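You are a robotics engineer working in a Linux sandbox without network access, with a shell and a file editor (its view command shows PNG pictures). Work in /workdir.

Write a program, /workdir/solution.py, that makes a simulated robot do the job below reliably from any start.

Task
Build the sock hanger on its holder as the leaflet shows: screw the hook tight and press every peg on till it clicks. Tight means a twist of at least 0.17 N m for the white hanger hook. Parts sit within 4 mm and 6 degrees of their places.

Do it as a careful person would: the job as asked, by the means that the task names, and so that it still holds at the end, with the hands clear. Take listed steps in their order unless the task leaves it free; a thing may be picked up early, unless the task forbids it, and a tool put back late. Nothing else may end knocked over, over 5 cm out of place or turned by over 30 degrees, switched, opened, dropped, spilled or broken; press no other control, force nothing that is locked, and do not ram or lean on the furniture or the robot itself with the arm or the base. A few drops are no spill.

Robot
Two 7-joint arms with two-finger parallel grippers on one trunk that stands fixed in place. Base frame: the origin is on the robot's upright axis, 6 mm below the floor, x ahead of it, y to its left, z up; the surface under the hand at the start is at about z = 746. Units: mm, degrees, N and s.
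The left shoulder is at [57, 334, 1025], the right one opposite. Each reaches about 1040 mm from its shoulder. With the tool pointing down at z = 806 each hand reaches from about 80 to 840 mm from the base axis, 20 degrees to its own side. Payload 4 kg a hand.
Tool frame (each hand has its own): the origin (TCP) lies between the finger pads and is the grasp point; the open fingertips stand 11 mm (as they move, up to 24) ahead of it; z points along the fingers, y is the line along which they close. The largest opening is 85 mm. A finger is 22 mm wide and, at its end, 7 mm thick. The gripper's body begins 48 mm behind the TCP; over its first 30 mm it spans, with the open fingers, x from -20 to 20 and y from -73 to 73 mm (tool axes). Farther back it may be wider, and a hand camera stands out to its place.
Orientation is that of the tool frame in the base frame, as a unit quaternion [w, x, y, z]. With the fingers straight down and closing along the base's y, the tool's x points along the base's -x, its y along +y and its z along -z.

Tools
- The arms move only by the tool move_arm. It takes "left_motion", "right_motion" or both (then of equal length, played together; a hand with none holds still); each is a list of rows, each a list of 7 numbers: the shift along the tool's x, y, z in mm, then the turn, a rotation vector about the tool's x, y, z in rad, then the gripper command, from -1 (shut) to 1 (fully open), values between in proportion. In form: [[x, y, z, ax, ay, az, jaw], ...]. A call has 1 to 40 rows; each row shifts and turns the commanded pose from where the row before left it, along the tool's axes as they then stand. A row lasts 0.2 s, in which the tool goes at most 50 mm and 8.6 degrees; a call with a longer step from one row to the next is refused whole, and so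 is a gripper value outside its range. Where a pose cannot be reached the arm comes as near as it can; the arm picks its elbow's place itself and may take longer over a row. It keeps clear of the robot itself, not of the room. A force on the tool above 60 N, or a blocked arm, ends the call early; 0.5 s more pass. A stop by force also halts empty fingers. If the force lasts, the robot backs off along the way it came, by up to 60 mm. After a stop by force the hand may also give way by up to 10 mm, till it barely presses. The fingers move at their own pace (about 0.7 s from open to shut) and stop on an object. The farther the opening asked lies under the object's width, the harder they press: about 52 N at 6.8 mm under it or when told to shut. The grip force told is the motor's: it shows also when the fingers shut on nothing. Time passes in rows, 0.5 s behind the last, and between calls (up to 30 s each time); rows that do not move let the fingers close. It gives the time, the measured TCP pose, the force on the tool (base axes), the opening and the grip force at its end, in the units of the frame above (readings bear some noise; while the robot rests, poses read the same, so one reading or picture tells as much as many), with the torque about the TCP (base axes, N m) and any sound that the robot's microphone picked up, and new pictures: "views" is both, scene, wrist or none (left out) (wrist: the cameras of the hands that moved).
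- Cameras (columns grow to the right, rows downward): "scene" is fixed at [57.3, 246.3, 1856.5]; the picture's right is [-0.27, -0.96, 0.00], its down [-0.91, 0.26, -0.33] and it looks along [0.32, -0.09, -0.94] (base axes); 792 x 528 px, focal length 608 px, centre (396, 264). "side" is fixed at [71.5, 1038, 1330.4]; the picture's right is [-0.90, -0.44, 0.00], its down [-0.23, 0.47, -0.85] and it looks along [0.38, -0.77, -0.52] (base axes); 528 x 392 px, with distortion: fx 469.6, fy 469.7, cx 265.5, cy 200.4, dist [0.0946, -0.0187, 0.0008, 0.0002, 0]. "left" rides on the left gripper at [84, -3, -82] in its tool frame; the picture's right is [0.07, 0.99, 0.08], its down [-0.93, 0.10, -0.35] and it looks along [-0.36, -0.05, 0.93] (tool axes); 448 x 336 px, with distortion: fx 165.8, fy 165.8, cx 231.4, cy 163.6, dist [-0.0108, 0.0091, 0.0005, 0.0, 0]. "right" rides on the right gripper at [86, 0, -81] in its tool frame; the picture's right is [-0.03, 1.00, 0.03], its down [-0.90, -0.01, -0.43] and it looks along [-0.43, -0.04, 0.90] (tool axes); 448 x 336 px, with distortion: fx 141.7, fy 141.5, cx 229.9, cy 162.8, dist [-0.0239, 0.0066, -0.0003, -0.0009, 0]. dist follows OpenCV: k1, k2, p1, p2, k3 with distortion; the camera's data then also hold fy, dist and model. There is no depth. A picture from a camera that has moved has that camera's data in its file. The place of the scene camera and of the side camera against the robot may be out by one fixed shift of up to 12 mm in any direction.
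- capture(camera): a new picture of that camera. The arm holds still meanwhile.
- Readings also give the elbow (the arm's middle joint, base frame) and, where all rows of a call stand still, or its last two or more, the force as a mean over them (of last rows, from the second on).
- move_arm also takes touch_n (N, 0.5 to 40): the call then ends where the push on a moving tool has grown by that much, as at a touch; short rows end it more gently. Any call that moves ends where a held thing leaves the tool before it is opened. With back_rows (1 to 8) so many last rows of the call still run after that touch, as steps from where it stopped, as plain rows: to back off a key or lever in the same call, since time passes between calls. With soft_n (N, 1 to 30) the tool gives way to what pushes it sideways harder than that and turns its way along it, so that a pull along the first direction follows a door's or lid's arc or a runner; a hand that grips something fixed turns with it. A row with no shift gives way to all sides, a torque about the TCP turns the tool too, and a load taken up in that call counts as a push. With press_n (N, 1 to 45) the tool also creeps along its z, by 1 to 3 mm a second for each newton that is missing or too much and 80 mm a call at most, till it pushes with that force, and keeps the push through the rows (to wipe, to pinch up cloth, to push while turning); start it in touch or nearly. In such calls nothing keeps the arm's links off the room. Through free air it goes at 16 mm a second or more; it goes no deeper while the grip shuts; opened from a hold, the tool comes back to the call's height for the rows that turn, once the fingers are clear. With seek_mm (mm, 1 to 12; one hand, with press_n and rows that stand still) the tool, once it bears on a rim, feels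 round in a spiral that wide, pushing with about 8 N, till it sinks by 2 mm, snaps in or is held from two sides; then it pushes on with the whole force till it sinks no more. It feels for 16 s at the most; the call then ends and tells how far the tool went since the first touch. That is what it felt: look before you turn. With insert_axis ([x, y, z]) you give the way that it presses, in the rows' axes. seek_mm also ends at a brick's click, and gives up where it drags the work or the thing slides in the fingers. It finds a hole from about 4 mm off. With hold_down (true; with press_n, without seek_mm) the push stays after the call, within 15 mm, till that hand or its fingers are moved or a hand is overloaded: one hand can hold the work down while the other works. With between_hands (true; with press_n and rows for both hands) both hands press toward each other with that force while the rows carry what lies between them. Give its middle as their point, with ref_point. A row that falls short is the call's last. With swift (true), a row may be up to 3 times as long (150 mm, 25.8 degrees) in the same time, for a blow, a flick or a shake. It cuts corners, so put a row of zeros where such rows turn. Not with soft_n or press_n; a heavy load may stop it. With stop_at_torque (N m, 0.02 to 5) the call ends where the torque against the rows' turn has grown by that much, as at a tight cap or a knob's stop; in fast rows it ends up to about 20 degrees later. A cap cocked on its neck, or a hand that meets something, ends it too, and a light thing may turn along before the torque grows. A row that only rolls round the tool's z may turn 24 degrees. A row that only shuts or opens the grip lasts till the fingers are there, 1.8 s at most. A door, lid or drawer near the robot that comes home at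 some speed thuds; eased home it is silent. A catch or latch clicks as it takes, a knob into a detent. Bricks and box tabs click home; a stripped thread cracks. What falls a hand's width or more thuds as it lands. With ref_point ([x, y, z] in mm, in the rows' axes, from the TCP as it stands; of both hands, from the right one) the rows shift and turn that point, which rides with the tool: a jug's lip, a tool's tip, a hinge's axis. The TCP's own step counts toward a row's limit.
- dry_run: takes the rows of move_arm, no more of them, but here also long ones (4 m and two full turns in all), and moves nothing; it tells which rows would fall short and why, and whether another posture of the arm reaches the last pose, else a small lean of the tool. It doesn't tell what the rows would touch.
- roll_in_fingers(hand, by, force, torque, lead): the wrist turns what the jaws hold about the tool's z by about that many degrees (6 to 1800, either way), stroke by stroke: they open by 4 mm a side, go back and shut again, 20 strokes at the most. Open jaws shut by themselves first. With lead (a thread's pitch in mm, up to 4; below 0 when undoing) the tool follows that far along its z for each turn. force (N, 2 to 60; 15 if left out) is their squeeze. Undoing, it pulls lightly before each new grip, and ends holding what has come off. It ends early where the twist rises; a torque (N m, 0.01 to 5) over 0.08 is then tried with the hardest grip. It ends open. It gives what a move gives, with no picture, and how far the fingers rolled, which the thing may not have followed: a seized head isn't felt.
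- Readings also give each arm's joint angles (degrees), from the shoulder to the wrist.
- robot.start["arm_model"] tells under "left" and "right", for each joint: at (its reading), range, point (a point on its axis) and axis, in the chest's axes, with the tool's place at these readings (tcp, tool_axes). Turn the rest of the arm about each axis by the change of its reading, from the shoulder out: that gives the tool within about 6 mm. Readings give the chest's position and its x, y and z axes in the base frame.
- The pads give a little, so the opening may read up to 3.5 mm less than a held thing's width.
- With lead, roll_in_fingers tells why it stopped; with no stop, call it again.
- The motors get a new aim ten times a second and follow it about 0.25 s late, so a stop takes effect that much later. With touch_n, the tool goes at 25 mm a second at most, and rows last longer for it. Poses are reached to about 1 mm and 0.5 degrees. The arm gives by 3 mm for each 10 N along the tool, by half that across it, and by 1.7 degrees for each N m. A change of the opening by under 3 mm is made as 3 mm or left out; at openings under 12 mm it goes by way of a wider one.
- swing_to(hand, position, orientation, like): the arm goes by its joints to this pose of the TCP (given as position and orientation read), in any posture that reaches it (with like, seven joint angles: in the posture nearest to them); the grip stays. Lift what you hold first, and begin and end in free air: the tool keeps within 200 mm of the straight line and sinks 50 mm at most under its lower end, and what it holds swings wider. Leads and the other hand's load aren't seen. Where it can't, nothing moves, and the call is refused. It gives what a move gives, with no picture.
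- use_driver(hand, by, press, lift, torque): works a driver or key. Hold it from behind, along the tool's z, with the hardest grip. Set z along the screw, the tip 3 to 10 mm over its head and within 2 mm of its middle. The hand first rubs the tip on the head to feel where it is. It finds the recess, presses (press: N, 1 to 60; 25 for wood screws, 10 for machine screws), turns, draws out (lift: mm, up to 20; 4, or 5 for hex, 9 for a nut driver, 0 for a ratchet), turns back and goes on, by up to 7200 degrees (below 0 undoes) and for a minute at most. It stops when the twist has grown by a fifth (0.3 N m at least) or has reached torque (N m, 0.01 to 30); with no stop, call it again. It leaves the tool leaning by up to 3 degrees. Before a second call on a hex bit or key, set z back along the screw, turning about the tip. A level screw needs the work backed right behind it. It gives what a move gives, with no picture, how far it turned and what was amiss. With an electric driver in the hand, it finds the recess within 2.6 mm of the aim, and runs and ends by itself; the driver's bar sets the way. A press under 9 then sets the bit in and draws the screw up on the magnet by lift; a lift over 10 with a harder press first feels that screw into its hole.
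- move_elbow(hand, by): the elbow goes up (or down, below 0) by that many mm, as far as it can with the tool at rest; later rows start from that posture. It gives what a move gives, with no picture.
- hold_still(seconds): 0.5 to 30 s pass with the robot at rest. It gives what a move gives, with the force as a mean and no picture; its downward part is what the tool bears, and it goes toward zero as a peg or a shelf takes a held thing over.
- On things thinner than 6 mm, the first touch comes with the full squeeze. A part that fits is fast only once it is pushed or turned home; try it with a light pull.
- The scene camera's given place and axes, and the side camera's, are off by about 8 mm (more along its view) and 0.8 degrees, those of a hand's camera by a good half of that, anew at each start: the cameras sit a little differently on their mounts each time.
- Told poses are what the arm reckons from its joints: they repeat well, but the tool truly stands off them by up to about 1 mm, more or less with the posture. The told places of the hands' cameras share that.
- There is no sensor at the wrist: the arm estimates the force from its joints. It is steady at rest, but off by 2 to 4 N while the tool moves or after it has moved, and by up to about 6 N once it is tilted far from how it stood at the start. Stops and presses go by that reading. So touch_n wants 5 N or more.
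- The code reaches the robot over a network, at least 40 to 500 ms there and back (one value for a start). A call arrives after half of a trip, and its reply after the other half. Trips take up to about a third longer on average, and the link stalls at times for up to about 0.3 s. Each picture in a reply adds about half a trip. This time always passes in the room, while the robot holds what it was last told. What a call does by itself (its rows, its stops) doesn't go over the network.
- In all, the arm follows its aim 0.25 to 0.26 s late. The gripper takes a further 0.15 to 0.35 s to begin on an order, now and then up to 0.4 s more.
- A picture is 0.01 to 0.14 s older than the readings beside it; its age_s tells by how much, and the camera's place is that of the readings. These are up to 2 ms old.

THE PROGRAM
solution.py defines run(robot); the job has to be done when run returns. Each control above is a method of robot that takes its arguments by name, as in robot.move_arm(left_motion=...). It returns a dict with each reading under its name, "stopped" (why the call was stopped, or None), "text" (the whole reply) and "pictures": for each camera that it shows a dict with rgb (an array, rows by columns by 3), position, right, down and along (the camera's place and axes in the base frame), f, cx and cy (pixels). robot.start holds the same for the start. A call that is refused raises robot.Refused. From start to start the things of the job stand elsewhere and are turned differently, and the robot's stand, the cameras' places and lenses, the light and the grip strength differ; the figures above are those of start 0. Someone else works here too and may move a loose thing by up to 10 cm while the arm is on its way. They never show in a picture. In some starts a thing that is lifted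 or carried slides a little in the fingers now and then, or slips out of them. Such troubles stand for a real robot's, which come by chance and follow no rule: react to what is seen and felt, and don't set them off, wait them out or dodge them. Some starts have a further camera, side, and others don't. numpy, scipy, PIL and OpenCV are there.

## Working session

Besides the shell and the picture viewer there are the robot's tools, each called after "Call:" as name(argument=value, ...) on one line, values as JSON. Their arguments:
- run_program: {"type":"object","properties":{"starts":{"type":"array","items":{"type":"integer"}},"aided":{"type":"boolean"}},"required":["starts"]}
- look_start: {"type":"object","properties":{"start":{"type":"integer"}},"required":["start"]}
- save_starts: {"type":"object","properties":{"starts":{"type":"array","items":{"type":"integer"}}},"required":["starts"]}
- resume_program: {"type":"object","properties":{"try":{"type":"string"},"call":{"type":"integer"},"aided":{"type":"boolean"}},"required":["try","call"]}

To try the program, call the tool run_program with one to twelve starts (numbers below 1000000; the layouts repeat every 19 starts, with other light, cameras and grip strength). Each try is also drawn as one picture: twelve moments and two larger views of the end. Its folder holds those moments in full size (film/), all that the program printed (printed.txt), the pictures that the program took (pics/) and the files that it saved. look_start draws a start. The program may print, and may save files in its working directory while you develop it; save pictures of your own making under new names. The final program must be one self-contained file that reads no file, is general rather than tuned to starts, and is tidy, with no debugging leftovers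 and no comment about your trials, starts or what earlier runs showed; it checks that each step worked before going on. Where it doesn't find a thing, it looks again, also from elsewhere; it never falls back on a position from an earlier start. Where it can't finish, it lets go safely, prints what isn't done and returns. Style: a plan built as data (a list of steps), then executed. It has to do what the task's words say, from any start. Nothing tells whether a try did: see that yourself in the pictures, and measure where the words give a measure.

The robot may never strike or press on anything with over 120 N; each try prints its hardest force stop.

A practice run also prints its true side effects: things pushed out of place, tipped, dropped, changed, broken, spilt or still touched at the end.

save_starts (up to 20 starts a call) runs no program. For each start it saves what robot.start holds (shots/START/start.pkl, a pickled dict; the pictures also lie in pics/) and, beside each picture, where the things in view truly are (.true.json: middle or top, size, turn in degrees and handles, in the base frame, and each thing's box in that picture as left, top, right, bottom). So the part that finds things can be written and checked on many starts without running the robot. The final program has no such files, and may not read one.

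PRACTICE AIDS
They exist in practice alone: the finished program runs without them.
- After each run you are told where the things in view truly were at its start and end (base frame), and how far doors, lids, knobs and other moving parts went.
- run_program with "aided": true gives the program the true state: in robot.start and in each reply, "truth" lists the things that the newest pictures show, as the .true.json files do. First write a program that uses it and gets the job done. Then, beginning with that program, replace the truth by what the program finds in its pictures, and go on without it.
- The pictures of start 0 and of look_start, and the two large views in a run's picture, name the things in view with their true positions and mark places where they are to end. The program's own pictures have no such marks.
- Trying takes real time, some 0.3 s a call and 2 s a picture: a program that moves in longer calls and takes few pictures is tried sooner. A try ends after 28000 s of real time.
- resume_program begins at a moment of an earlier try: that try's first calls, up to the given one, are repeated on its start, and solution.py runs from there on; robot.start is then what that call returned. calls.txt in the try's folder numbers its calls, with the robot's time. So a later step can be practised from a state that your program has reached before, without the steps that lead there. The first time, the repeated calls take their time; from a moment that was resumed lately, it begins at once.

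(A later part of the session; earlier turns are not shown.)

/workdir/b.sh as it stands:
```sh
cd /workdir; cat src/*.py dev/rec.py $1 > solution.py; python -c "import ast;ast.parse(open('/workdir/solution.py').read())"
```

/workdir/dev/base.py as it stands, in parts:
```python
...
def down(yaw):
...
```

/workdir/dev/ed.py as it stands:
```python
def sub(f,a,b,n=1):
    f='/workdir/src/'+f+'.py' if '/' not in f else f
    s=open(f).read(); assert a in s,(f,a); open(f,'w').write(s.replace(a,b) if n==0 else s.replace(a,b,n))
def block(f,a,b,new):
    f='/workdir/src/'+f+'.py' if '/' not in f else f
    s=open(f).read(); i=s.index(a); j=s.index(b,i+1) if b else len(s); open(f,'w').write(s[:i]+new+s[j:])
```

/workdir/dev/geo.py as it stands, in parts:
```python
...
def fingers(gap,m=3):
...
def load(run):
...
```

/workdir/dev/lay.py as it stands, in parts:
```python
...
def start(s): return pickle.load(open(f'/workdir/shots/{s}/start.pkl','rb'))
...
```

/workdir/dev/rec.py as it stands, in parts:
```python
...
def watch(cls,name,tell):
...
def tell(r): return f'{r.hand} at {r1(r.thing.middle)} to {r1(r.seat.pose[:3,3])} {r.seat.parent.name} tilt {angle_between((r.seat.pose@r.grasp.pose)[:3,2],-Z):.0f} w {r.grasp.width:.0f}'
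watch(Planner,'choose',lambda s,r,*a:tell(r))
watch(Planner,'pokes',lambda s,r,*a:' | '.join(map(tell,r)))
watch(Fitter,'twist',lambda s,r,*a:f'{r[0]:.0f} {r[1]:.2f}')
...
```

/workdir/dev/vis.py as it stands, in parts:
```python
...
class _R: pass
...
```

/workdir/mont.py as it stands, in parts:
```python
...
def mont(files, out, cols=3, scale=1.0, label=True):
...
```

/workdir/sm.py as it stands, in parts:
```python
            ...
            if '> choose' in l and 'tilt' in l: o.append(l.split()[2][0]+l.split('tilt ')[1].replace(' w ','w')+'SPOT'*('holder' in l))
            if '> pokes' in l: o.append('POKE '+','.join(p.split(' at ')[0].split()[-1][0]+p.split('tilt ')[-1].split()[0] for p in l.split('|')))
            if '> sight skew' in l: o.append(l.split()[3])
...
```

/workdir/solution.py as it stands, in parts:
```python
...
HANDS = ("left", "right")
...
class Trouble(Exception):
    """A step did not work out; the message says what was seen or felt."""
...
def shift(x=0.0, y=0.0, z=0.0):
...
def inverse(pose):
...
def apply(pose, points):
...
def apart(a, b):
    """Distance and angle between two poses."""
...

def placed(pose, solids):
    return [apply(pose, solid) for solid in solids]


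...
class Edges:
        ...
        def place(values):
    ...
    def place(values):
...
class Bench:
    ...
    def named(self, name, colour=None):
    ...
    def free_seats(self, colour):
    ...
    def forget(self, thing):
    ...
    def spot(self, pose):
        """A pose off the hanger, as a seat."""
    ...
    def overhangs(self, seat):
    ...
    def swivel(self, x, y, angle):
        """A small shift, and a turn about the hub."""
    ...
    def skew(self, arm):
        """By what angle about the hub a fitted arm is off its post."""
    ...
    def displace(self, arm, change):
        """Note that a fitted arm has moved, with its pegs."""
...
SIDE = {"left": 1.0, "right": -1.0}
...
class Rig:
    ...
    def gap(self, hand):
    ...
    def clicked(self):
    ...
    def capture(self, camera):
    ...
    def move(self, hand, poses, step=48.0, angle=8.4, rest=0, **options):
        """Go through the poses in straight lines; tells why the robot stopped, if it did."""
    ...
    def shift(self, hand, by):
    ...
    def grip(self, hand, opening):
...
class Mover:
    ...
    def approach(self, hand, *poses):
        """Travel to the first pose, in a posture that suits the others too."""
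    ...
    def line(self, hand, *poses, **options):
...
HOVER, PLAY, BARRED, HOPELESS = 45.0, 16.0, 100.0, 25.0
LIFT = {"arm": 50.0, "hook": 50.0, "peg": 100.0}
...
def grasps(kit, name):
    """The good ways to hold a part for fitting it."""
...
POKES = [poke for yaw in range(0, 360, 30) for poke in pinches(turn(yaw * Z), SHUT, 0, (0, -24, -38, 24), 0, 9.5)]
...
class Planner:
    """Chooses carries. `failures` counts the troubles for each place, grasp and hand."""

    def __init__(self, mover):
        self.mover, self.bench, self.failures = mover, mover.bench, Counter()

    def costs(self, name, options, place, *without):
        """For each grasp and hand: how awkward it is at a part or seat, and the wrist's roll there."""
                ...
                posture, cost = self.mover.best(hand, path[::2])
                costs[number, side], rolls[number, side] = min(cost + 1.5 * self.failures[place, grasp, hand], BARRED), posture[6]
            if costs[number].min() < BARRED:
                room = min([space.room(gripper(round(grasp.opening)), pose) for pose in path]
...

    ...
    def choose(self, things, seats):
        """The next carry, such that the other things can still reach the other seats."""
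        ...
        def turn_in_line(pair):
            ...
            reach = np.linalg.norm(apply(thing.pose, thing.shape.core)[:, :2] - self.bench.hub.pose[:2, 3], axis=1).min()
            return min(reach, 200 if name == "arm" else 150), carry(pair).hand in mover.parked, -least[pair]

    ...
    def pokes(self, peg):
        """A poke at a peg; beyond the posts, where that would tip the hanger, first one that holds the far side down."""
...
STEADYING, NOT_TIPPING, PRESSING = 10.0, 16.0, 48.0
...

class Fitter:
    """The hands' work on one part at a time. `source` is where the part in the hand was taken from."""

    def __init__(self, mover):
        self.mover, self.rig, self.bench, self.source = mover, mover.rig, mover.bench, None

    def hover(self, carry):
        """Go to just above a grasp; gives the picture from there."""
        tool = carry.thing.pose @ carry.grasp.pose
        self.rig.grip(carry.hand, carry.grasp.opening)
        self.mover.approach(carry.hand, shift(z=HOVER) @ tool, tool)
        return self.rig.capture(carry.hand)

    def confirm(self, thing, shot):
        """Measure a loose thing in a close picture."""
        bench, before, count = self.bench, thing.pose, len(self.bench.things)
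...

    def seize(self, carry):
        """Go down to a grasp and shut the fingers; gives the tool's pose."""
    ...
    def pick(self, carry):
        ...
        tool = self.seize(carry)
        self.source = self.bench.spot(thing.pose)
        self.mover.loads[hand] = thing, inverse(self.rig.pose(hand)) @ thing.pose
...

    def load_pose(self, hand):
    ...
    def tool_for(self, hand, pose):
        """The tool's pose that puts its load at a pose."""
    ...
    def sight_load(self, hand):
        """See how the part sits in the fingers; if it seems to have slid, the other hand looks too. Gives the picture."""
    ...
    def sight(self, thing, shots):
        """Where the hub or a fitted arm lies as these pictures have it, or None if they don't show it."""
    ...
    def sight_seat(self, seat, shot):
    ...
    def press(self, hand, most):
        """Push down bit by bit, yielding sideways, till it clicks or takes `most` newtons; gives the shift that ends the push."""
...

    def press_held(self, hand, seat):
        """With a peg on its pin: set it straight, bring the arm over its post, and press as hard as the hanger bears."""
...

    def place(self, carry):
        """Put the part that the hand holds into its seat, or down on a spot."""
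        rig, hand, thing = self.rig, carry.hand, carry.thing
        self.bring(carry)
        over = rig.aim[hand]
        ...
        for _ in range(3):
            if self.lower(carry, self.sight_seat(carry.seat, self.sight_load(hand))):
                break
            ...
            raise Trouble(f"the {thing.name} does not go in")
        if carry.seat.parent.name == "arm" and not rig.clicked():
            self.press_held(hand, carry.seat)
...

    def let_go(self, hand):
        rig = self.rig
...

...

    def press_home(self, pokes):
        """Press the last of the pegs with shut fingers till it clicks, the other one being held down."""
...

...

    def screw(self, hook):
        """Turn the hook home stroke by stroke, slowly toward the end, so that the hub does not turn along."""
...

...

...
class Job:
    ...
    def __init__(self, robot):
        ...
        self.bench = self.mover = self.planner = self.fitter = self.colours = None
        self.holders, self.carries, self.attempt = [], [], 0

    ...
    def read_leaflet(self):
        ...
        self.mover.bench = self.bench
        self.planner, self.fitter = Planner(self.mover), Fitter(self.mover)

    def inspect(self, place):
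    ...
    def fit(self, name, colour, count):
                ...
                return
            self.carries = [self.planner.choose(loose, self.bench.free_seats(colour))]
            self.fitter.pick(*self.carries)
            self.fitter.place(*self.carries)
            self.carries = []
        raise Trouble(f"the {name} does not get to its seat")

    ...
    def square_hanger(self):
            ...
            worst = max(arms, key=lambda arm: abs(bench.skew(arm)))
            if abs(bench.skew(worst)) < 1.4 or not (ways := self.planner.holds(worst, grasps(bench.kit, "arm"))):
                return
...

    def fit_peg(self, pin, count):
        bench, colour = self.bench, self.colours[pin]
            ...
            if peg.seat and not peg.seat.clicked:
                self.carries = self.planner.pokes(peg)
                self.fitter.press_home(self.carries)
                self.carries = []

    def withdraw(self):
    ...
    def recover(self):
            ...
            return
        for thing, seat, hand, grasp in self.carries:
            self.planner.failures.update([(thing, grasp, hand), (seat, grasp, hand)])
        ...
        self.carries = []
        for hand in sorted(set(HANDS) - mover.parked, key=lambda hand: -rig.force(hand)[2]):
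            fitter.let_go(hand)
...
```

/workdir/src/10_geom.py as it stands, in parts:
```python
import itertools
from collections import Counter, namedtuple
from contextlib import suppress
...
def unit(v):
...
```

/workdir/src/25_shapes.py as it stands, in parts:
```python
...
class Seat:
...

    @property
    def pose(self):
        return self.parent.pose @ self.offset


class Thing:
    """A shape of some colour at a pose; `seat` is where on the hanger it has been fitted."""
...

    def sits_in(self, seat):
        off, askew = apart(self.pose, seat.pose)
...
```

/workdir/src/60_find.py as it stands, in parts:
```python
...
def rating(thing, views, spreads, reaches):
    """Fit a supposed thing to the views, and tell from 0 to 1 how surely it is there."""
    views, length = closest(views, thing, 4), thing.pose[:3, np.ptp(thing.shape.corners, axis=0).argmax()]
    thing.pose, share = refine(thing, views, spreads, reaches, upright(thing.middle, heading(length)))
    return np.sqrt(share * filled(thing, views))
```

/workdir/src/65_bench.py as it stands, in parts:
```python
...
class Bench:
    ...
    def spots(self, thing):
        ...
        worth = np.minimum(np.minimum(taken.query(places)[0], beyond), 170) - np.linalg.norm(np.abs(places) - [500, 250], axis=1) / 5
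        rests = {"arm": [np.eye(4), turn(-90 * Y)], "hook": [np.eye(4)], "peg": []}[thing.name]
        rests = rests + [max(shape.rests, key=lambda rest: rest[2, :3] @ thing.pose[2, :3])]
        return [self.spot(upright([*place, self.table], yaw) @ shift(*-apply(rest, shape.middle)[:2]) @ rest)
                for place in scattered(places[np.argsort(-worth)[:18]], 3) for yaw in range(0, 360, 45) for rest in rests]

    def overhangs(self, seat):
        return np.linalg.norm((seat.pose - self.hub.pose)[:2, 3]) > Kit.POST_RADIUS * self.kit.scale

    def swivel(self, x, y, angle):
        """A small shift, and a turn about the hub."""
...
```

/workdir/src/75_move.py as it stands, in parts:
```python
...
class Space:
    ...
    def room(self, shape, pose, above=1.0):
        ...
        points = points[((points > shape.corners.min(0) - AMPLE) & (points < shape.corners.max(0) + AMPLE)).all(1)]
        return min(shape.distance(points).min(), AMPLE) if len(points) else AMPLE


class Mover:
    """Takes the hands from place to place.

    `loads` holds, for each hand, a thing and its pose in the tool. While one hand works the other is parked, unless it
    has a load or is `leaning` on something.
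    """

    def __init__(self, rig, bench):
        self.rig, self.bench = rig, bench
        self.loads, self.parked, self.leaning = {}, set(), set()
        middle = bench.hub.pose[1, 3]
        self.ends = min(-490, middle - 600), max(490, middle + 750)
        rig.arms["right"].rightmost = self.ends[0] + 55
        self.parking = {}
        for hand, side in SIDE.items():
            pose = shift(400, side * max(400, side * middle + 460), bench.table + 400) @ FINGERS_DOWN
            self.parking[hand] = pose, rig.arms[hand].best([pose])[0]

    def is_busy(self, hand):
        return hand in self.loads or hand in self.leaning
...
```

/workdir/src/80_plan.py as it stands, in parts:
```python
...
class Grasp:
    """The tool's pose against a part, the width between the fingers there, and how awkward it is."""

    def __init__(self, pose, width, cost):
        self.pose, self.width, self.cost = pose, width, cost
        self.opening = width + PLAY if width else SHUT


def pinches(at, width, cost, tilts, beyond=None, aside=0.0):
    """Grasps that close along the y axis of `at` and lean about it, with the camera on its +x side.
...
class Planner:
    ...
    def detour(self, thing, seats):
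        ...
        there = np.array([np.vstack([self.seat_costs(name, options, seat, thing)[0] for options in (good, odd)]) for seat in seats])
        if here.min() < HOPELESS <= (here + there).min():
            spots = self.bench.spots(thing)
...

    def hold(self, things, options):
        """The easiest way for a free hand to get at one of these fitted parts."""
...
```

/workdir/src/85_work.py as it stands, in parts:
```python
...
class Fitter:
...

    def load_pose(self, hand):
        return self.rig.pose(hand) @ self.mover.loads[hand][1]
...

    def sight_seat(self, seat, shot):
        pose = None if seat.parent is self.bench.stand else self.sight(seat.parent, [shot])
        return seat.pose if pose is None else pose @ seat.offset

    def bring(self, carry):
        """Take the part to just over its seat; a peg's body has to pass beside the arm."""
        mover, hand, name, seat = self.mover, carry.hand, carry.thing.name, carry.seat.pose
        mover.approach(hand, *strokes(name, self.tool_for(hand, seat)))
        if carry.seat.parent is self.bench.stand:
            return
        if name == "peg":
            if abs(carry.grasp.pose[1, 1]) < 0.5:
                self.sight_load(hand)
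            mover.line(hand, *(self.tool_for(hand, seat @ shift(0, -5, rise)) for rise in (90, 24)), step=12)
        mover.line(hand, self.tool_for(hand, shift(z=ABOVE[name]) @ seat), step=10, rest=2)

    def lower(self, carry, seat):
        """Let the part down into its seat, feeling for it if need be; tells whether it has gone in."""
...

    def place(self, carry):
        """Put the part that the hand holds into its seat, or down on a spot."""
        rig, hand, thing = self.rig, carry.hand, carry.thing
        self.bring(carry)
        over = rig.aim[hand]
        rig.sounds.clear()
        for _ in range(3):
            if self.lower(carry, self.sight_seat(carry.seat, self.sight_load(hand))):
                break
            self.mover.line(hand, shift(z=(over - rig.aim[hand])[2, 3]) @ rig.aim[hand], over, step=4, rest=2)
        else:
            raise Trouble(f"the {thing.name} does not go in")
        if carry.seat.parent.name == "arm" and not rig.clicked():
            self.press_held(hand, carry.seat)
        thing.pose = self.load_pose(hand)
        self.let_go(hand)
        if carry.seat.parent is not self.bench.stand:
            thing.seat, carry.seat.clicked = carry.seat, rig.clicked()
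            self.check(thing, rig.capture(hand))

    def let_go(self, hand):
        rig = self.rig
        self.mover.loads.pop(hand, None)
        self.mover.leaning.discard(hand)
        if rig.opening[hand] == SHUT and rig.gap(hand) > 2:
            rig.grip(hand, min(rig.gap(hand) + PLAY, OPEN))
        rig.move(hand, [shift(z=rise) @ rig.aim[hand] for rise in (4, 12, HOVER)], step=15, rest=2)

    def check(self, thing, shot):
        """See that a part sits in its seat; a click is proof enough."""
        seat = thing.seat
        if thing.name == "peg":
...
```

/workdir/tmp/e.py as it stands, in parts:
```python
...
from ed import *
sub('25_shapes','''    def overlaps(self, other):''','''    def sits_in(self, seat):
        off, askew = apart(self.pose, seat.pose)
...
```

```bash
cd /workdir
cat > tmp/e1.py <<'E'
exec(open('/workdir/dev/ed.py').read())
# planner
sub('80_plan','''    """Chooses carries. `failures` counts the troubles for each place, grasp and hand."""

    def __init__(self, mover):
        self.mover, self.bench, self.failures = mover, mover.bench, Counter()
''','''    """Chooses carries. `failures` counts the troubles for each place, with each grasp and with each hand."""

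    def __init__(self, mover):
        self.mover, self.bench, self.failures = mover, mover.bench, Counter()

    def blame(self, carry):
        self.failures.update(itertools.product(carry[:2], carry[2:]))
''')
sub('80_plan','''                costs[number, side], rolls[number, side] = min(cost + 1.5 * self.failures[place, grasp, hand], BARRED), posture[6]
''','''                cost += self.failures[place, grasp] + self.failures[place, hand] / 2 + self.crossing(hand, place)
                costs[number, side], rolls[number, side] = min(cost, BARRED), posture[6]
''')
sub('80_plan','''    def costs(self, name''','''    def crossing(self, hand, place):
        """The cost of reaching across, above all where the other hand may have to help."""
        across = -SIDE[hand] * place.pose[1, 3]
        if isinstance(place, Seat) and place.parent.name == "arm" and self.bench.overhangs(place):
            return max(across + SIDE[hand] * self.bench.hub.pose[1, 3], 0) / 40
        return max(across - 100, 0) / 100

    def costs(self, name''')
sub('80_plan','else 150)','else 160)')
# fitter
block('85_work','class Fitter:','    def confirm','''class Fitter:
    """The hands' work on one part at a time. `latest` is the carry last begun, and `way_back` undoes it."""

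    def __init__(self, planner):
        self.planner, self.mover, self.rig, self.bench = planner, planner.mover, planner.mover.rig, planner.bench
        self.latest = self.way_back = None

    def hover(self, carry):
        """Go to just above a grasp; gives the picture from there."""
        self.latest, tool = carry, carry.thing.pose @ carry.grasp.pose
        self.rig.grip(carry.hand, carry.grasp.opening)
        self.mover.approach(carry.hand, shift(z=HOVER) @ tool, tool)
        return self.rig.capture(carry.hand)

''')
sub('85_work','self.source = self.bench.spot(thing.pose)','self.way_back = carry._replace(seat=self.bench.spot(thing.pose))')
block('85_work','    def press_held','    def place','''    def straighten(self, hand, seat):
        """With a peg on its pin: set it straight, and by it the arm over its post."""
        arm, held = seat.parent, self.load_pose(hand)
        meant = arm.seat.pose @ seat.offset
        pose = meant @ shift(*apply(inverse(meant), held[:3, 3]) * [1, 0, 1])
        if max(apart(pose, held)) > 1.5:
            self.rig.move(hand, [self.tool_for(hand, pose)], step=1.5, angle=1.5, touch_n=10)
            self.bench.displace(arm, arm.seat.pose @ inverse(arm.pose))

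    def poke(self, pegs):
        """Set a free hand's shut fingers on the cap of one of these fitted pegs; gives that hand."""
        carry = self.planner.hold(pegs, POKES)
        self.check(carry.thing, self.hover(carry))
        hand, tool = carry.hand, carry.thing.pose @ carry.grasp.pose
        self.mover.line(hand, shift(z=12) @ tool, step=10, rest=1)
        self.mover.leaning.add(hand)
        self.rig.move(hand, [shift(z=-7) @ tool], step=2, touch_n=6)
        if abs((self.rig.pose(hand) - tool)[2, 3] - 0.5) > 5:
            raise Trouble("the fingers did not meet the peg's cap at its height")
        return hand

    def press_on(self, hand, seat):
        """Press a peg till it clicks. Where that would tip the hanger, the other hand holds its far side down."""
        rig, tips = self.rig, self.bench.overhangs(seat)
        rig.shift(hand, self.press(hand, NOT_TIPPING if tips else PRESSING))
        if tips and not rig.clicked():
            helper = self.poke([peg for peg in self.bench.named("peg")
                                if peg.seat and peg.seat.clicked and peg.pose[:3, 0] @ seat.pose[:3, 0] < 0])
            release = self.press(helper, STEADYING)
            rig.shift(hand, self.press(hand, PRESSING))
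            rig.shift(helper, release)
            self.let_go(helper)

''')
block('85_work','        if carry.seat.parent.name == "arm" and not rig.clicked():','    def let_go','''        thing.pose, self.way_back = self.load_pose(hand), None
        thing.seat = None if seat.parent is self.bench.stand else seat
        if seat.parent.name == "arm" and not rig.clicked():
            self.straighten(hand, seat)
            self.press_on(hand, seat)
        seat.clicked = rig.clicked()
        self.let_go(hand)
        if thing.seat:
            self.check(thing, rig.capture(hand))

''')
sub('85_work','''        rig, hand, thing = self.rig, carry.hand, carry.thing
        self.bring''','''        rig, (thing, seat, hand, _) = self.rig, carry
        self.bring''')
sub('85_work','self.sight_seat(carry.seat, self.sight_load(hand))','self.sight_seat(seat, self.sight_load(hand))')
block('85_work','    def press_home','    def screw','''    def press_home(self, peg):
        """Press a peg that sits loose on its pin with shut fingers."""
        self.rig.sounds.clear()
        hand = self.poke([peg])
        self.press_on(hand, peg.seat)
        peg.seat.clicked = self.rig.clicked()
        self.let_go(hand)
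        if not peg.seat.clicked:
            raise Trouble("the peg does not click")

    def square(self, arm):
        """Take hold of a fitted arm, turn the hanger back by it, and set it over its post."""
        bench, carry = self.bench, self.planner.hold([arm], grasps(self.bench.kit, "arm"))
        self.sight(arm, [self.hover(carry)])
        tool, common = self.seize(carry), np.median([bench.skew(other) for other in bench.named("arm")])
        beyond, back = (bench.swivel(0, 0, -bench.skew(arm) - extra) for extra in (common, 0))
        lifted = [shift(z=1.5) @ pose for pose in (tool, beyond @ tool, back @ tool)]
        self.rig.move(carry.hand, lifted + [back @ tool], step=1.5, rest=1, touch_n=12)
        bench.displace(arm, back)
        self.let_go(carry.hand)

''')
# job
sub('90_job','self.holders, self.carries, self.attempt = [], [], 0','self.holders, self.attempt = [], 0')
sub('90_job','''        self.planner, self.fitter = Planner(self.mover), Fitter(self.mover)
''','''        self.planner = Planner(self.mover)
        self.fitter = Fitter(self.planner)
''')
sub('90_job','''            self.carries = [self.planner.choose(loose, self.bench.free_seats(colour))]
            self.fitter.pick(*self.carries)
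            self.fitter.place(*self.carries)
            self.carries = []
''','''            carry = self.planner.choose(loose, self.bench.free_seats(colour))
            self.fitter.pick(carry)
            self.fitter.place(carry)
''')
block('90_job','            if abs(bench.skew(worst)) < 1.4','    def fit_peg','''            if abs(bench.skew(worst)) < 1.8 + 0.8 * self.attempt:
                return
            self.fitter.square(worst)

''')
sub('90_job','''                self.carries = self.planner.pokes(peg)
                self.fitter.press_home(self.carries)
                self.carries = []
''','''                self.fitter.press_home(peg)
''')
block('90_job','        for thing, seat, hand, grasp in self.carries:','        for hand in sorted(set(HANDS)','''        if fitter.latest:
            self.planner.blame(fitter.latest)
        if back := fitter.way_back:
            back.thing.pose = fitter.load_pose(back.hand)
            rig.move(back.hand, [shift(z=LIFT[back.thing.name]) @ rig.aim[back.hand]], step=12)
            if rig.gap(back.hand) > 2:
                fitter.place(back)
            else:
                fitter.way_back = None
                self.bench.forget(back.thing)
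''')
sub('dev/rec.py',"watch(Planner,'pokes',lambda s,r,*a:' | '.join(map(tell,r)))","watch(Planner,'hold',lambda s,r,*a:tell(r))")
sub('./sm.py',"""if '> pokes' in l: o.append('POKE '+','.join(p.split(' at ')[0].split()[-1][0]+p.split('tilt ')[-1].split()[0] for p in l.split('|')))""","""if '> hold' in l and 'tilt' in l: o.append('HOLD '+l.split()[2][0]+l.split('tilt ')[1].split()[0])""")
E
python tmp/e1.py; sh b.sh; python -m pyflakes solution.py 2>/dev/null | head; cat dev/res.py; cat tmp/x1.py; cat tmp/j2.py; cat tmp/j3.py
```

```text
# res.py run 'step text' [extra.py] : builds solution.py that resumes at the beginning of that step; prints the call number
exec(open('/workdir/dev/vis.py').read())
import re,base64,os
run,what=sys.argv[1:3]; txt=open(f'/workdir/runs/{run}/out.txt').read(); head=txt[:txt.index('STEP '+what)]
npic=len(re.findall(r'^  pic ',head,re.M)); t=int(re.findall(r'^  (?:\d+-)?(\d+) ',head,re.M)[-1])
calls=[l.split() for l in open(f'/workdir/runs/{run}/calls.txt')]
n=[int(c[0]) for c in calls if c[3]!='capture' and abs(float(c[1])-t)<=.51][0]
m=re.search(r'call (\d+)',txt[len(head):].split('\n')[0])
if m: n=int(m[1])
elif n<len(calls) and calls[n][3]=='capture': n+=1
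rig,S,b,mv=state(run,min(npic,len(records(run))-1))
st=dict(scale=b.kit.scale,things=[(t.name,t.colour,t.pose,bool(t.seat)) for t in b.things],leaf=b.leaflet.shape.solids,face=b.face,fix=rig.fix,mounts={h:[rig.mount(h)] for h in HANDS},
  colours=peg_colours([s for s in S if s.tag=='look' and 'things' not in s.rec],b.face),used=[t.middle for t in bench_at([s for s in S if 'things' in s.rec][0]).things[3:]])
stub=f'''
import base64
ST=pickle.loads(base64.b64decode({base64.b64encode(pickle.dumps(st))!r}))
def init2(self,robot):
    init_(self,robot); rig=self.rig; rig.fix=ST['fix']; rig.mounts=ST['mounts']; self.colours=ST['colours']
    rig.opening={{h:rig.gap(h) for h in HANDS}}
    globals()['find_leaflet']=lambda *a:(Thing('leaflet',Shape(ST['leaf'],1,10),'white',ST['things'][2][2]),ST['face'])
    b=self.bench=Bench(ST['things'][0][2],ST['scale'],[]); b.used=ST['used']
    for kind in ('rack','arm','hook','peg'):
        if kind=='peg' and all(a.seat for a in b.named('arm')):
            for pin,c in enumerate(self.colours): b.seats[c]=[Seat(a,b.kit.peg_seat(pin)) for a in b.named('arm')]
        for n,c,p,s in ST['things'][3:]:
            if n==kind:
                t=Thing(n,getattr(b.kit,n),c,p); b.things.append(t)
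                if s: t.seat=min(b.free_seats(c),key=lambda s:sum(apart(s.pose,p))); t.seat.clicked=n=='peg'
    m=self.mover=Mover(rig,b); self.planner,self.fitter=Planner(m),Fitter(m)
    m.parked={{h for h in HANDS if apart(rig.pose(h),m.parking[h][0])[0]<30}}
Job.__init__=init2
PLAN=PLAN[[s.what for s in PLAN].index({what!r}):]
'''
open('/workdir/tmp/stub.py','w').write(stub+(open(sys.argv[3]).read() if len(sys.argv)>3 else ''))
os.system('sh /workdir/b.sh tmp/stub.py'); print('call',n,calls[n-1])
def exper(job):
    rig,b,f=job.rig,job.bench,job.fitter
    peg=min(b.named('peg'),key=lambda p:np.linalg.norm(p.middle[:2]-[413,96]))
    def tell(h):
        rig.capture(h); t=min([t for t in TRUTH if 'peg' in t['name']],key=lambda t:np.linalg.norm(t['centre']-peg.middle))
        a=min([t for t in TRUTH if 'arm' in t['name']],key=lambda t:np.linalg.norm(t['centre']-peg.middle))
        print('The',t['centre'],t['yaw'],t.get('tilt'),'arm',a['centre'],a['yaw'],a.get('tilt'),rig.now[h+'_ft_torque'],rig.gap(h))
    c=[c for _,c in job.planner.holds(peg,grasps(b.kit,'peg')) if c.grasp.width>15][0]; h=c.hand
    f.hover(c); tell(h); tool=f.seize(c); tell(h)
    for a in (-3,-6,-10):
        rig.move(h,[peg.pose@turn(a*Z)@c.grasp.pose],angle=1.5,rest=2); tell(h)
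    f.let_go(h); tell(h)
PLAN=[Step('x',exper)]
exec(open('dev/vis.py').read())
from lay import start
for s,L in pickle.load(open(f'tmp/lay{sys.argv[1]}.pkl','rb')).items():
    if len(sys.argv)>2 and str(s) not in sys.argv[2:]: continue
    r=_R(); r.start=start(s); rig=Rig(r)
    find_leaflet=lambda *a:(Thing('leaflet',Shape(L['card'][0],1,10),'white',L['card'][1]),None)
    b=Bench(L['hub'],L['sc'],[]); k=b.kit
    b.things+=[Thing('arm',k.arm,'teal',p) for p in L['arms']]+[Thing('peg',k.peg,'pink',p) for p in L['pegs']]+[Thing('hook',k.hook,'plastic',p) for p in [L['hook']] if p is not None]
    m=Mover(rig,b); P=Planner(m); t0=time.time(); o=[]
    def do(name,seats,things):
        while seats and things:
            try: c=P.choose(things,seats)
            except Trouble: o.append(f'FAIL{len(things)}'); break
            o.append(f'{c.hand[0]}{angle_between((c.seat.pose@c.grasp.pose)[:3,2],-Z):.0f}'+'o'*(c.grasp not in grasps(k,name))); c.thing.pose=c.seat.pose; m.parked={OTHER[c.hand]}
            if c.seat.parent is b.stand: o.append('spot'); continue
            c.thing.seat=c.seat; things.remove(c.thing); seats.remove(c.seat)
            if name=='peg' and b.overhangs(c.seat):
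                rig.now[c.hand+'_joint angles']=m.best(c.hand,strokes('peg',c.seat.pose@c.grasp.pose))[0]; m.leaning={c.hand}
                try:
                    p=P.hold([t for t in b.named('peg') if t.seat and t.pose[:3,0]@c.seat.pose[:3,0]<0],POKES)
                    o[-1]+=f'({angle_between((p.seat.pose@p.grasp.pose)[:3,2],-Z):.0f} {m.best(p.hand,[p.seat.pose@p.grasp.pose])[1]:.1f})'
                except Trouble: o[-1]+='(NO)'
                m.leaning=set()
            else: o.pop()
        o.append('|')
    do('arm',[Seat(b.hub,k.arm_seat(i)) for i in range(6)],b.named('arm'))
    for a in b.named('arm'): b.things.remove(a)
    b.things+=[Thing('arm',k.arm,'teal',b.hub.pose@k.arm_seat(i)) for i in range(6)]
    do('hook',[Seat(b.hub,upright((0,0,8.5),y)) for y in range(0,360,20)],b.named('hook'))
    pegs=b.named('peg')
    for pin in (0,1):
        use=[Thing('peg',k.peg,'pink',p) for p in (L['pegs'][:6] if pin==0 else L['pegs'][-6:])]
        b.things=[t for t in b.things if t.name!='peg' or t.seat or not any(t.overlaps(u) for u in use)]+use
        do('peg',[Seat(a,k.peg_seat(pin)) for a in b.named('arm')],use)
    print(s,f'{time.time()-t0:.0f}s',*o)
exec(open('dev/vis.py').read())
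from lay import start
s=17; L=pickle.load(open(f'tmp/lay1.pkl','rb'))[s]
r=_R(); r.start=start(s); rig=Rig(r)
find_leaflet=lambda *a:(Thing('leaflet',Shape(L['card'][0],1,10),'white',L['card'][1]),None)
b=Bench(L['hub'],L['sc'],[]); k=b.kit
hook=Thing('hook',k.hook,'plastic',L['hook']); b.things+=[hook]+[Thing('peg',k.peg,'pink',p) for p in L['pegs']]
m=Mover(rig,b); P=Planner(m); print(inverse(b.hub.pose)@hook.pose, b.hub.pose[:3,3], hook.pose[:3,3])
for rep in range(2):
    for o in (grasps(k,'hook'),odd_grasps(k,'hook')): print(len(o),np.round(P.costs('hook',o,hook,hook)[0].min(1)).astype(int))
    b.things+=[Thing('arm',k.arm,'teal',b.hub.pose@k.arm_seat(i)) for i in range(6)]
print([len(odd_grasps(k,n)) for n in('arm','peg')])
```

```bash
cd /workdir; cat > tmp/e2.py <<'E'
exec(open('/workdir/dev/ed.py').read())
sub('10_geom','import itertools\n','import heapq\nimport itertools\n')
sub('25_shapes','''    def sits_in(self''','''    @property
    def heading(self):
        """The way its length points."""
        return heading(self.pose[:3, np.ptp(self.shape.corners, axis=0).argmax()])

    def sits_in(self''')
sub('60_find','''    views, length = closest(views, thing, 4), thing.pose[:3, np.ptp(thing.shape.corners, axis=0).argmax()]
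    thing.pose, share = refine(thing, views, spreads, reaches, upright(thing.middle, heading(length)))
''','''    views = closest(views, thing, 4)
    thing.pose, share = refine(thing, views, spreads, reaches, upright(thing.middle, thing.heading))
''')
block('65_bench','        rests = {"arm": [np.eye(4)','        return [self.spot(','''        as_now = shift(z=self.HAIR - apply(thing.pose, shape.corners)[:, 2].min()) @ thing.pose
        rests = [as_now] + {"arm": [np.eye(4), turn(-90 * Y)], "hook": [np.eye(4)], "peg": []}[thing.name]
'''.replace('self.HAIR','3'))
block('65_bench','    def overhangs','    def swivel','''    def overhangs(self, place):
        """Whether a peg or its seat is on the hanger, beyond the posts."""
        *off, rise = (place.pose - self.hub.pose)[:3, 3]
        return rise > 0 and np.hypot(*off) > Kit.POST_RADIUS * self.kit.scale

''')
sub('80_plan','if isinstance(place, Seat) and place.parent.name == "arm" and self.bench.overhangs(place):','if self.bench.overhangs(place):')
sub('75_move','''        return min(shape.distance(points).min(), AMPLE) if len(points) else AMPLE
''','''        return min(shape.distance(points).min(), AMPLE) if len(points) else AMPLE

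    def floor(self, place):
        """The level of whatever lies under a place."""
        points = np.vstack(self.clouds)
        return points[(np.linalg.norm((points - place)[:, :2], axis=1) < 6) & (points[:, 2] < place[2] + 3), 2].max(initial=self.table)

    def escape(self, pose, riders, outward):
        """Poses by which shapes that ride on a pose can be shifted up into the open; empty if no way is found."""
        steps = [step for step in itertools.product((-8, 0, 8), (-8, 0, 8), (0, 8)) if any(step)]
        queue, known = [(0.0, [(0, 0, 0)], -AMPLE)], set()
        while queue and len(known) < 500:
            _, path, gap = heapq.heappop(queue)
            if path[-1][2] > 130:
                return [shift(*at) @ pose for at in path]
            for at in {tuple(np.add(path[-1], step)) for step in steps} - known if known else path:
                known.add(at)
                room = min(self.room(shape, shift(*at) @ pose @ offset, -5) for shape, offset in riders)
                if room >= min(gap, 3):
                    heapq.heappush(queue, (-at @ (outward + Z) - 2 * min(room, 12), path + [at], room))
        return []
'''.replace('-at @ (outward + Z)','-(outward + Z) @ at'))
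sub('80_plan','''    """The tool's pose against a part, the width between the fingers there, and how awkward it is."""

    def __init__(self, pose, width, cost):
        self.pose, self.width, self.cost = pose, width, cost
''','''    """The tool's pose against a part, the width between the fingers there, and how awkward it is.

    The tool comes and goes straight down and up, unless the grasp has `ways` of its own for that.
    """

    def __init__(self, pose, width, cost, ways=None):
        self.pose, self.width, self.cost, self.ways = pose, width, cost, ways
''')
block('80_plan','        if here.min() < HOPELESS <= (here + there).min():','    def hold','''        if (here + there).min() >= HOPELESS:
            spots = self.bench.spots(thing)
            places, onward = places + spots, np.r_[onward, [BARRED] * len(spots)]
            there = np.vstack([there, [self.costs(name, good + odd, spot, thing)[0] for spot in spots]])
            hops = (there[:, None] + there).min((2, 3))
            for _ in range(2):
                onward = np.minimum(onward, (np.where(hops < HOPELESS, hops + 8, BARRED) + onward).min(1))
        costs = np.where(here + there < HOPELESS, here + there, BARRED) + onward[:, None, None]
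        if costs.min() >= BARRED:
            return self.rescue(thing, places[len(seats):], np.minimum(onward[len(seats):], HOPELESS))
        place, number, side = np.unravel_index(costs.argmin(), costs.shape)
        return Carry(thing, places[place], HANDS[side], (good + odd)[number])

    def snatches(self, thing):
        """Rough grasps that have room, the best first: the tool's pose, its opening, and how the fingers will turn the thing."""
        space, others, found = self.mover.space(), self.mover.space(thing), []
        for point, askew in itertools.product(apply(thing.pose, thing.shape.core[:8]), (0, 25, -25, 50, -50)):
            at = upright([*point[:2], max(point[2] - 10, others.floor(point) + 2)], thing.heading + askew)
            turned, opening = at @ turn(askew * Z) @ inverse(at) @ thing.pose, 34 + abs(askew) // 5
            if askew and others.room(thing.shape, shift(z=6) @ turned) < 0:
                continue
            for grasp in [grasp for side in (0, 180) for grasp in pinches(at @ turn(side * Z), 12, 0, range(-64, 65, 16), 0, 11)]:
                if space.room(gripper(opening), grasp.pose) > 0.5:
                    room = others.room(gripper(opening), grasp.pose @ shift(z=-12))
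                    found.append((abs(askew) / 15 + grasp.cost / 2 - min(room, 7) / 2, grasp.pose, opening, turned))
        return [entry[1:] for entry in sorted(found, key=lambda entry: entry[0])]

    def rescue(self, thing, spots, onward):
        """A carry that draws a thing out of a tight place and takes it to one of the spots."""
        mover, outward = self.mover, unit((thing.middle - self.bench.hub.pose[:3, 3]) * [1, 1, 0])
        snatches, self.rescues = self.snatches(thing)[:40], self.rescues + 1
        for tool, opening, turned in snatches[self.rescues - 1:] + snatches[:self.rescues - 1]:
            fingers, away = (gripper(opening), np.eye(4)), unit(outward / 2 - tool[:3, 2] * [1, 1, 0])
            way_in = mover.space().escape(tool, [fingers], away)[::-1]
            way_out = way_in and mover.space(thing).escape(shift(z=4) @ tool, [fingers, (thing.shape, inverse(tool) @ turned)], away)
            if way_out:
                grasp = Grasp(inverse(turned) @ tool, opening - PLAY, 0, (way_in, way_out))
                costs = np.array([self.costs(thing.name, [grasp], spot, thing)[0][0] for spot in spots]) + onward[:, None] / 4
                costs += [mover.best(hand, [way_in[0], tool, way_out[-1]])[1] for hand in HANDS]
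                spot, side = np.unravel_index(costs.argmin(), costs.shape)
                if costs.min() < HOPELESS:
                    return Carry(thing, spots[spot], HANDS[side], grasp)
        self.bench.forget(thing)
        raise Trouble(f"no hand can get at the loose {thing.name}")

''')
sub('80_plan','''self.mover, self.bench, self.failures = mover, mover.bench, Counter()''','''self.mover, self.bench, self.failures, self.rescues = mover, mover.bench, Counter(), 0''')
sub('85_work','''    def load_pose''','''    def draw_out(self, carry):
        """Reach into a tight place and bring a part out; if something is in the way, come out empty."""
        rig, (thing, _, hand, grasp), (way_in, way_out) = self.rig, carry, carry.grasp.ways

        def follow(way):
            rig.move(hand, way, step=8, touch_n=11)
            return np.argmin([apart(rig.pose(hand), pose)[0] for pose in way])

        rig.grip(hand, grasp.opening)
        self.mover.approach(hand, way_in[0], way_in[-1], way_out[-1])
        rest = way_in[follow(way_in)::-1]
        if apart(rig.pose(hand), way_in[-1])[0] < 4:
            rig.grip(hand, SHUT)
            rest = way_out[follow(way_out):]
            if len(rest) == 1 and rig.gap(hand) > 2:
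                self.mover.loads[hand], self.way_back = (thing, inverse(grasp.pose)), carry
                return
            rig.grip(hand, grasp.opening)
        rig.move(hand, rest, step=8)
        self.bench.forget(thing)
        raise Trouble(f"the {thing.name} did not come out")

    def load_pose''')
block('85_work','    def bring','    def lower','''    def bring(self, carry):
        """Take the part to just over its seat; a peg's body has to pass beside the arm."""
        mover, hand, name, seat = self.mover, carry.hand, carry.thing.name, carry.seat.pose
        mover.approach(hand, *strokes(name, self.tool_for(hand, seat)))
        if name == "peg":
            if abs(carry.grasp.pose[1, 1]) < 0.5:
                self.sight_load(hand)
            mover.line(hand, *(self.tool_for(hand, seat @ shift(0, -5, rise)) for rise in (90, 24)), step=12)
        mover.line(hand, self.tool_for(hand, shift(z=ABOVE[name]) @ seat), step=10, rest=2)

''')
block('85_work','    def place','    def let_go','''    def place(self, carry):
        """Put the part that the hand holds into its seat."""
        rig, (thing, seat, hand, _) = self.rig, carry
        self.bring(carry)
        over = rig.aim[hand]
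        rig.sounds.clear()
        for _ in range(3):
            if self.lower(carry, self.sight_seat(seat, self.sight_load(hand))):
                break
            self.mover.line(hand, shift(z=(over - rig.aim[hand])[2, 3]) @ rig.aim[hand], over, step=4, rest=2)
        else:
            raise Trouble(f"the {thing.name} does not go in")
        thing.pose, self.way_back = self.load_pose(hand), None
        if thing.name == "peg" and not rig.clicked():
            self.straighten(hand, seat)
            self.press_on(hand, seat)
        thing.seat, seat.clicked = seat, rig.clicked()
        self.let_go(hand)
        self.check(thing, rig.capture(hand))

    def lay_down(self, carry):
        """Put the part that the hand holds down on a spot, to be looked for there."""
        rig, (thing, spot, hand, _) = self.rig, carry
        self.mover.approach(hand, *strokes(thing.name, self.tool_for(hand, spot.pose)))
        rig.sounds.clear()
        self.lower(carry, spot.pose)
        thing.pose, self.way_back = self.load_pose(hand), None
        self.let_go(hand)
        self.bench.forget(thing)

''')
block('85_work','    def sight_seat','    def bring','''    def sight_seat(self, seat, shot):
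        pose = self.sight(seat.parent, [shot])
        return seat.pose if pose is None else pose @ seat.offset

''')
sub('90_job','''            self.fitter.pick(carry)
            self.fitter.place(carry)
''','''            take = Fitter.draw_out if carry.grasp.ways else Fitter.pick
            put = Fitter.lay_down if carry.seat.parent is self.bench.stand else Fitter.place
            take(self.fitter, carry)
            put(self.fitter, carry)
''')
sub('90_job','fitter.place(back)','fitter.lay_down(back)')
sub('dev/res.py','self.planner,self.fitter=Planner(m),Fitter(m)','self.planner=Planner(m); self.fitter=Fitter(self.planner)')
E
python tmp/e2.py; sh b.sh
cat > tmp/j4.py <<'E'
# offline: dropped parts on the holder's base
exec(open('dev/vis.py').read())
from lay import start
LL={**pickle.load(open('tmp/lay0.pkl','rb')),**pickle.load(open('tmp/lay1.pkl','rb'))}
def scene(s,npegs):
    L=LL[s]; r=_R(); r.start=start(s); rig=Rig(r)
    globals()['find_leaflet']=lambda *a:(Thing('leaflet',Shape(L['card'][0],1,10),'white',L['card'][1]),None)
    b=Bench(L['hub'],L['sc'],[]); k=b.kit
    b.used=[p[:3,3] for p in L['arms']+L['pegs']]
    b.things+=[Thing('peg',k.peg,'pink',p) for p in L['pegs'][npegs+1:]]
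    arms=[Thing('arm',k.arm,'teal',b.hub.pose@k.arm_seat(i)) for i in range(6)]; b.things+=arms
    seats=[Seat(a,k.peg_seat(pin)) for pin in (0,1) for a in arms]
    b.things+=[Thing('peg',k.peg,'pink',s.pose) for s in seats[:npegs]]
    return L,b,Planner(Mover(rig,b)),seats[npegs:(npegs//6+1)*6]
def tell(P,t,seats):
    t0=time.time()
    try:
        c=P.choose([t],seats); w=c.grasp.ways
        return f'{c.hand[0]} '+(f'snatch {len(w[0])} {len(w[1])} tilt {angle_between(w[0][0][:3,2],-Z):.0f} askew {apart(t.pose@c.grasp.pose,w[0][-1])[1]:.0f}' if w else c.seat.parent.name)+f' {time.time()-t0:.0f}s'
    except Trouble as e: return f'FAIL {time.time()-t0:.0f}s'
if __name__=='__main__':
    rng=np.random.default_rng(int(sys.argv[1]))
    if sys.argv[1]=='0':
        L,b,P,_=scene(17,0); h=Thing('hook',b.kit.hook,'plastic',L['hook']); b.things.append(h); print('hook17',tell(P,h,b.seats['plastic']))
    for n in range(int(sys.argv[2])):
        s=rng.integers(19); npegs=rng.integers(12); L,b,P,seats=scene(s,npegs); k=b.kit
        b.things.append(Thing('hook',k.hook,'plastic',b.hub.pose@turn(rng.uniform(0,360)*Z)))
        while True:
            r=rng.uniform(30,115); rest=k.peg.rests[rng.integers(len(k.peg.rests))]
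            if abs(rest[2,2])>.5: continue
            p=b.hub.pose@turn(rng.uniform(0,360)*Z)@upright((r,0,k.BASE_TOP*k.scale),rng.uniform(0,360))@shift(*-apply(rest,k.peg.middle)[:2])@rest
            if P.mover.space().room(k.peg,shift(z=2)@p)>0.5: break
        t=Thing('peg',k.peg,'pink',p); b.things.append(t)
        print(s,npegs,f'r {r:.0f}',tell(P,t,seats),flush=True)
E
export OMP_NUM_THREADS=1; (timeout 500 python tmp/j4.py 0 10 > tmp/o0.txt 2>&1 &  timeout 500 python tmp/j4.py 1 11 > tmp/o1.txt 2>&1; wait); cat tmp/o0.txt tmp/o1.txt
```

```text
hook17 l snatch 19 19 tilt 0 askew 0 19s
16 7 r 82 l snatch 19 19 tilt 48 askew 0 8s
10 11 r 63 FAIL 8s
18 11 r 75 FAIL 5s
13 10 r 81 FAIL 6s
6 3 r 43 FAIL 5s
13 2 r 64 r snatch 19 19 tilt 48 askew 0 7s
3 10 r 47 FAIL 6s
12 1 r 109 r arm 3s
8 0 r 115 l arm 3s
15 9 r 75 l arm 1s
8 6 r 100 r snatch 19 19 tilt 48 askew 0 7s
1 0 r 76 r snatch 19 19 tilt 64 askew 0 8s
6 1 r 94 FAIL 8s
5 8 r 76 l snatch 19 19 tilt 64 askew 0 7s
6 11 r 33 FAIL 4s
10 5 r 101 FAIL 4s
5 10 r 87 l snatch 19 20 tilt 48 askew 0 6s
17 0 r 48 FAIL 7s
15 5 r 92 FAIL 8s
12 3 r 76 FAIL 7s
3 1 r 41 FAIL 7s
```

```bash
cd /workdir
python - <<'E'
s=open('/workdir/tmp/j4.py').read()
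s=s.replace("    except Trouble as e: return f'FAIL {time.time()-t0:.0f}s'","""    except Trouble as e:
        b=P.bench; b.things.append(t); S=P.snatches(t); o=[]; m=P.mover; outward=unit((t.middle-b.hub.pose[:3,3])*[1,1,0])
        for tool,opening,turned in S[:6]:
            f=(gripper(opening),np.eye(4)); away=unit(outward/2-tool[:3,2]*[1,1,0])
            o.append((round(angle_between(tool[:3,2],-Z)),len(m.space().escape(tool,[f],away)),len(m.space(t).escape(shift(z=4)@tool,[f,(t.shape,inverse(tool)@turned)],away)),[round(m.best(h,[tool])[1],1) for h in HANDS]))
        im=np.full((400,400,3),255,np.uint8)
        for x in b.things:
            Pp=apply(x.pose,x.shape.skin); Pp=Pp[Pp[:,2]>b.table+12]; u=(Pp[:,:2]-b.hub.pose[:2,3])*.8+200
            for a in u: cv2.circle(im,(int(400-a[1]),int(400-a[0])),0,(0,0,255) if x is t else (90,90,90),-1)
        IMS.append(im); mont(IMS,f'/workdir/tmp/f{sys.argv[1]}.png',4,1.0)
        return f'FAIL {len(S)} {o}'.replace('np.float64','')
IMS=[]""")
open('/workdir/tmp/j4.py','w').write(s)
E
export OMP_NUM_THREADS=1; (timeout 500 python tmp/j4.py 0 10 > tmp/o0.txt 2>&1 &  timeout 500 python tmp/j4.py 1 11 > tmp/o1.txt 2>&1; wait); grep -h FAIL tmp/o0.txt tmp/o1.txt | cut -c1-220; cat src/20_kin.py | sed -n '1,200p' | grep -n "def best" -A32
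```

```text
10 11 r 63 FAIL 1 [(64, 19, 24, [(inf), (0.2)])]
18 11 r 75 FAIL 0 []
13 10 r 81 FAIL 0 []
6 3 r 43 FAIL 0 []
3 10 r 47 FAIL 0 []
6 1 r 94 FAIL 0 []
6 11 r 33 FAIL 0 []
10 5 r 101 FAIL 0 []
17 0 r 48 FAIL 0 []
15 5 r 92 FAIL 2 [(64, 19, 22, [(0.0), (inf)]), (64, 20, 0, [(inf), (0.0)])]
12 3 r 76 FAIL 4 [(64, 19, 19, [(0.1), (1.0)]), (48, 19, 19, [(0.0), (0.9)]), (48, 19, 19, [(0.0), (0.9)]), (64, 19, 20, [(0.0), (inf)])]
3 1 r 41 FAIL 0 []
97:    def best(self, poses, beside=NO_LINKS):
98-        """The posture at the first pose from which all the poses are reached best, and its cost."""
99-        first, total = self.postures(poses[0], beside)
100-        before = first
101-        for pose in poses[1:]:
102-            if not np.isfinite(total).any():
103-                break
104-            q, cost = self.postures(pose, beside)
105-            total = np.maximum(total, np.where(np.abs(q - before)[:, 4:].max(1) < 110, cost, np.inf))
106-            before = q
107-        return first[np.argmin(total)], total.min()
108-
109-    def nearest(self, pose, like):
110-        """The posture at a pose that is most like the given one, or None."""
111-        q, cost = self.postures(pose)
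112-        unlike = np.abs(q - like).sum(1) + 1e-3 * cost
113-        return q[unlike.argmin()] if np.isfinite(unlike.min()) else None
114-
115-
```

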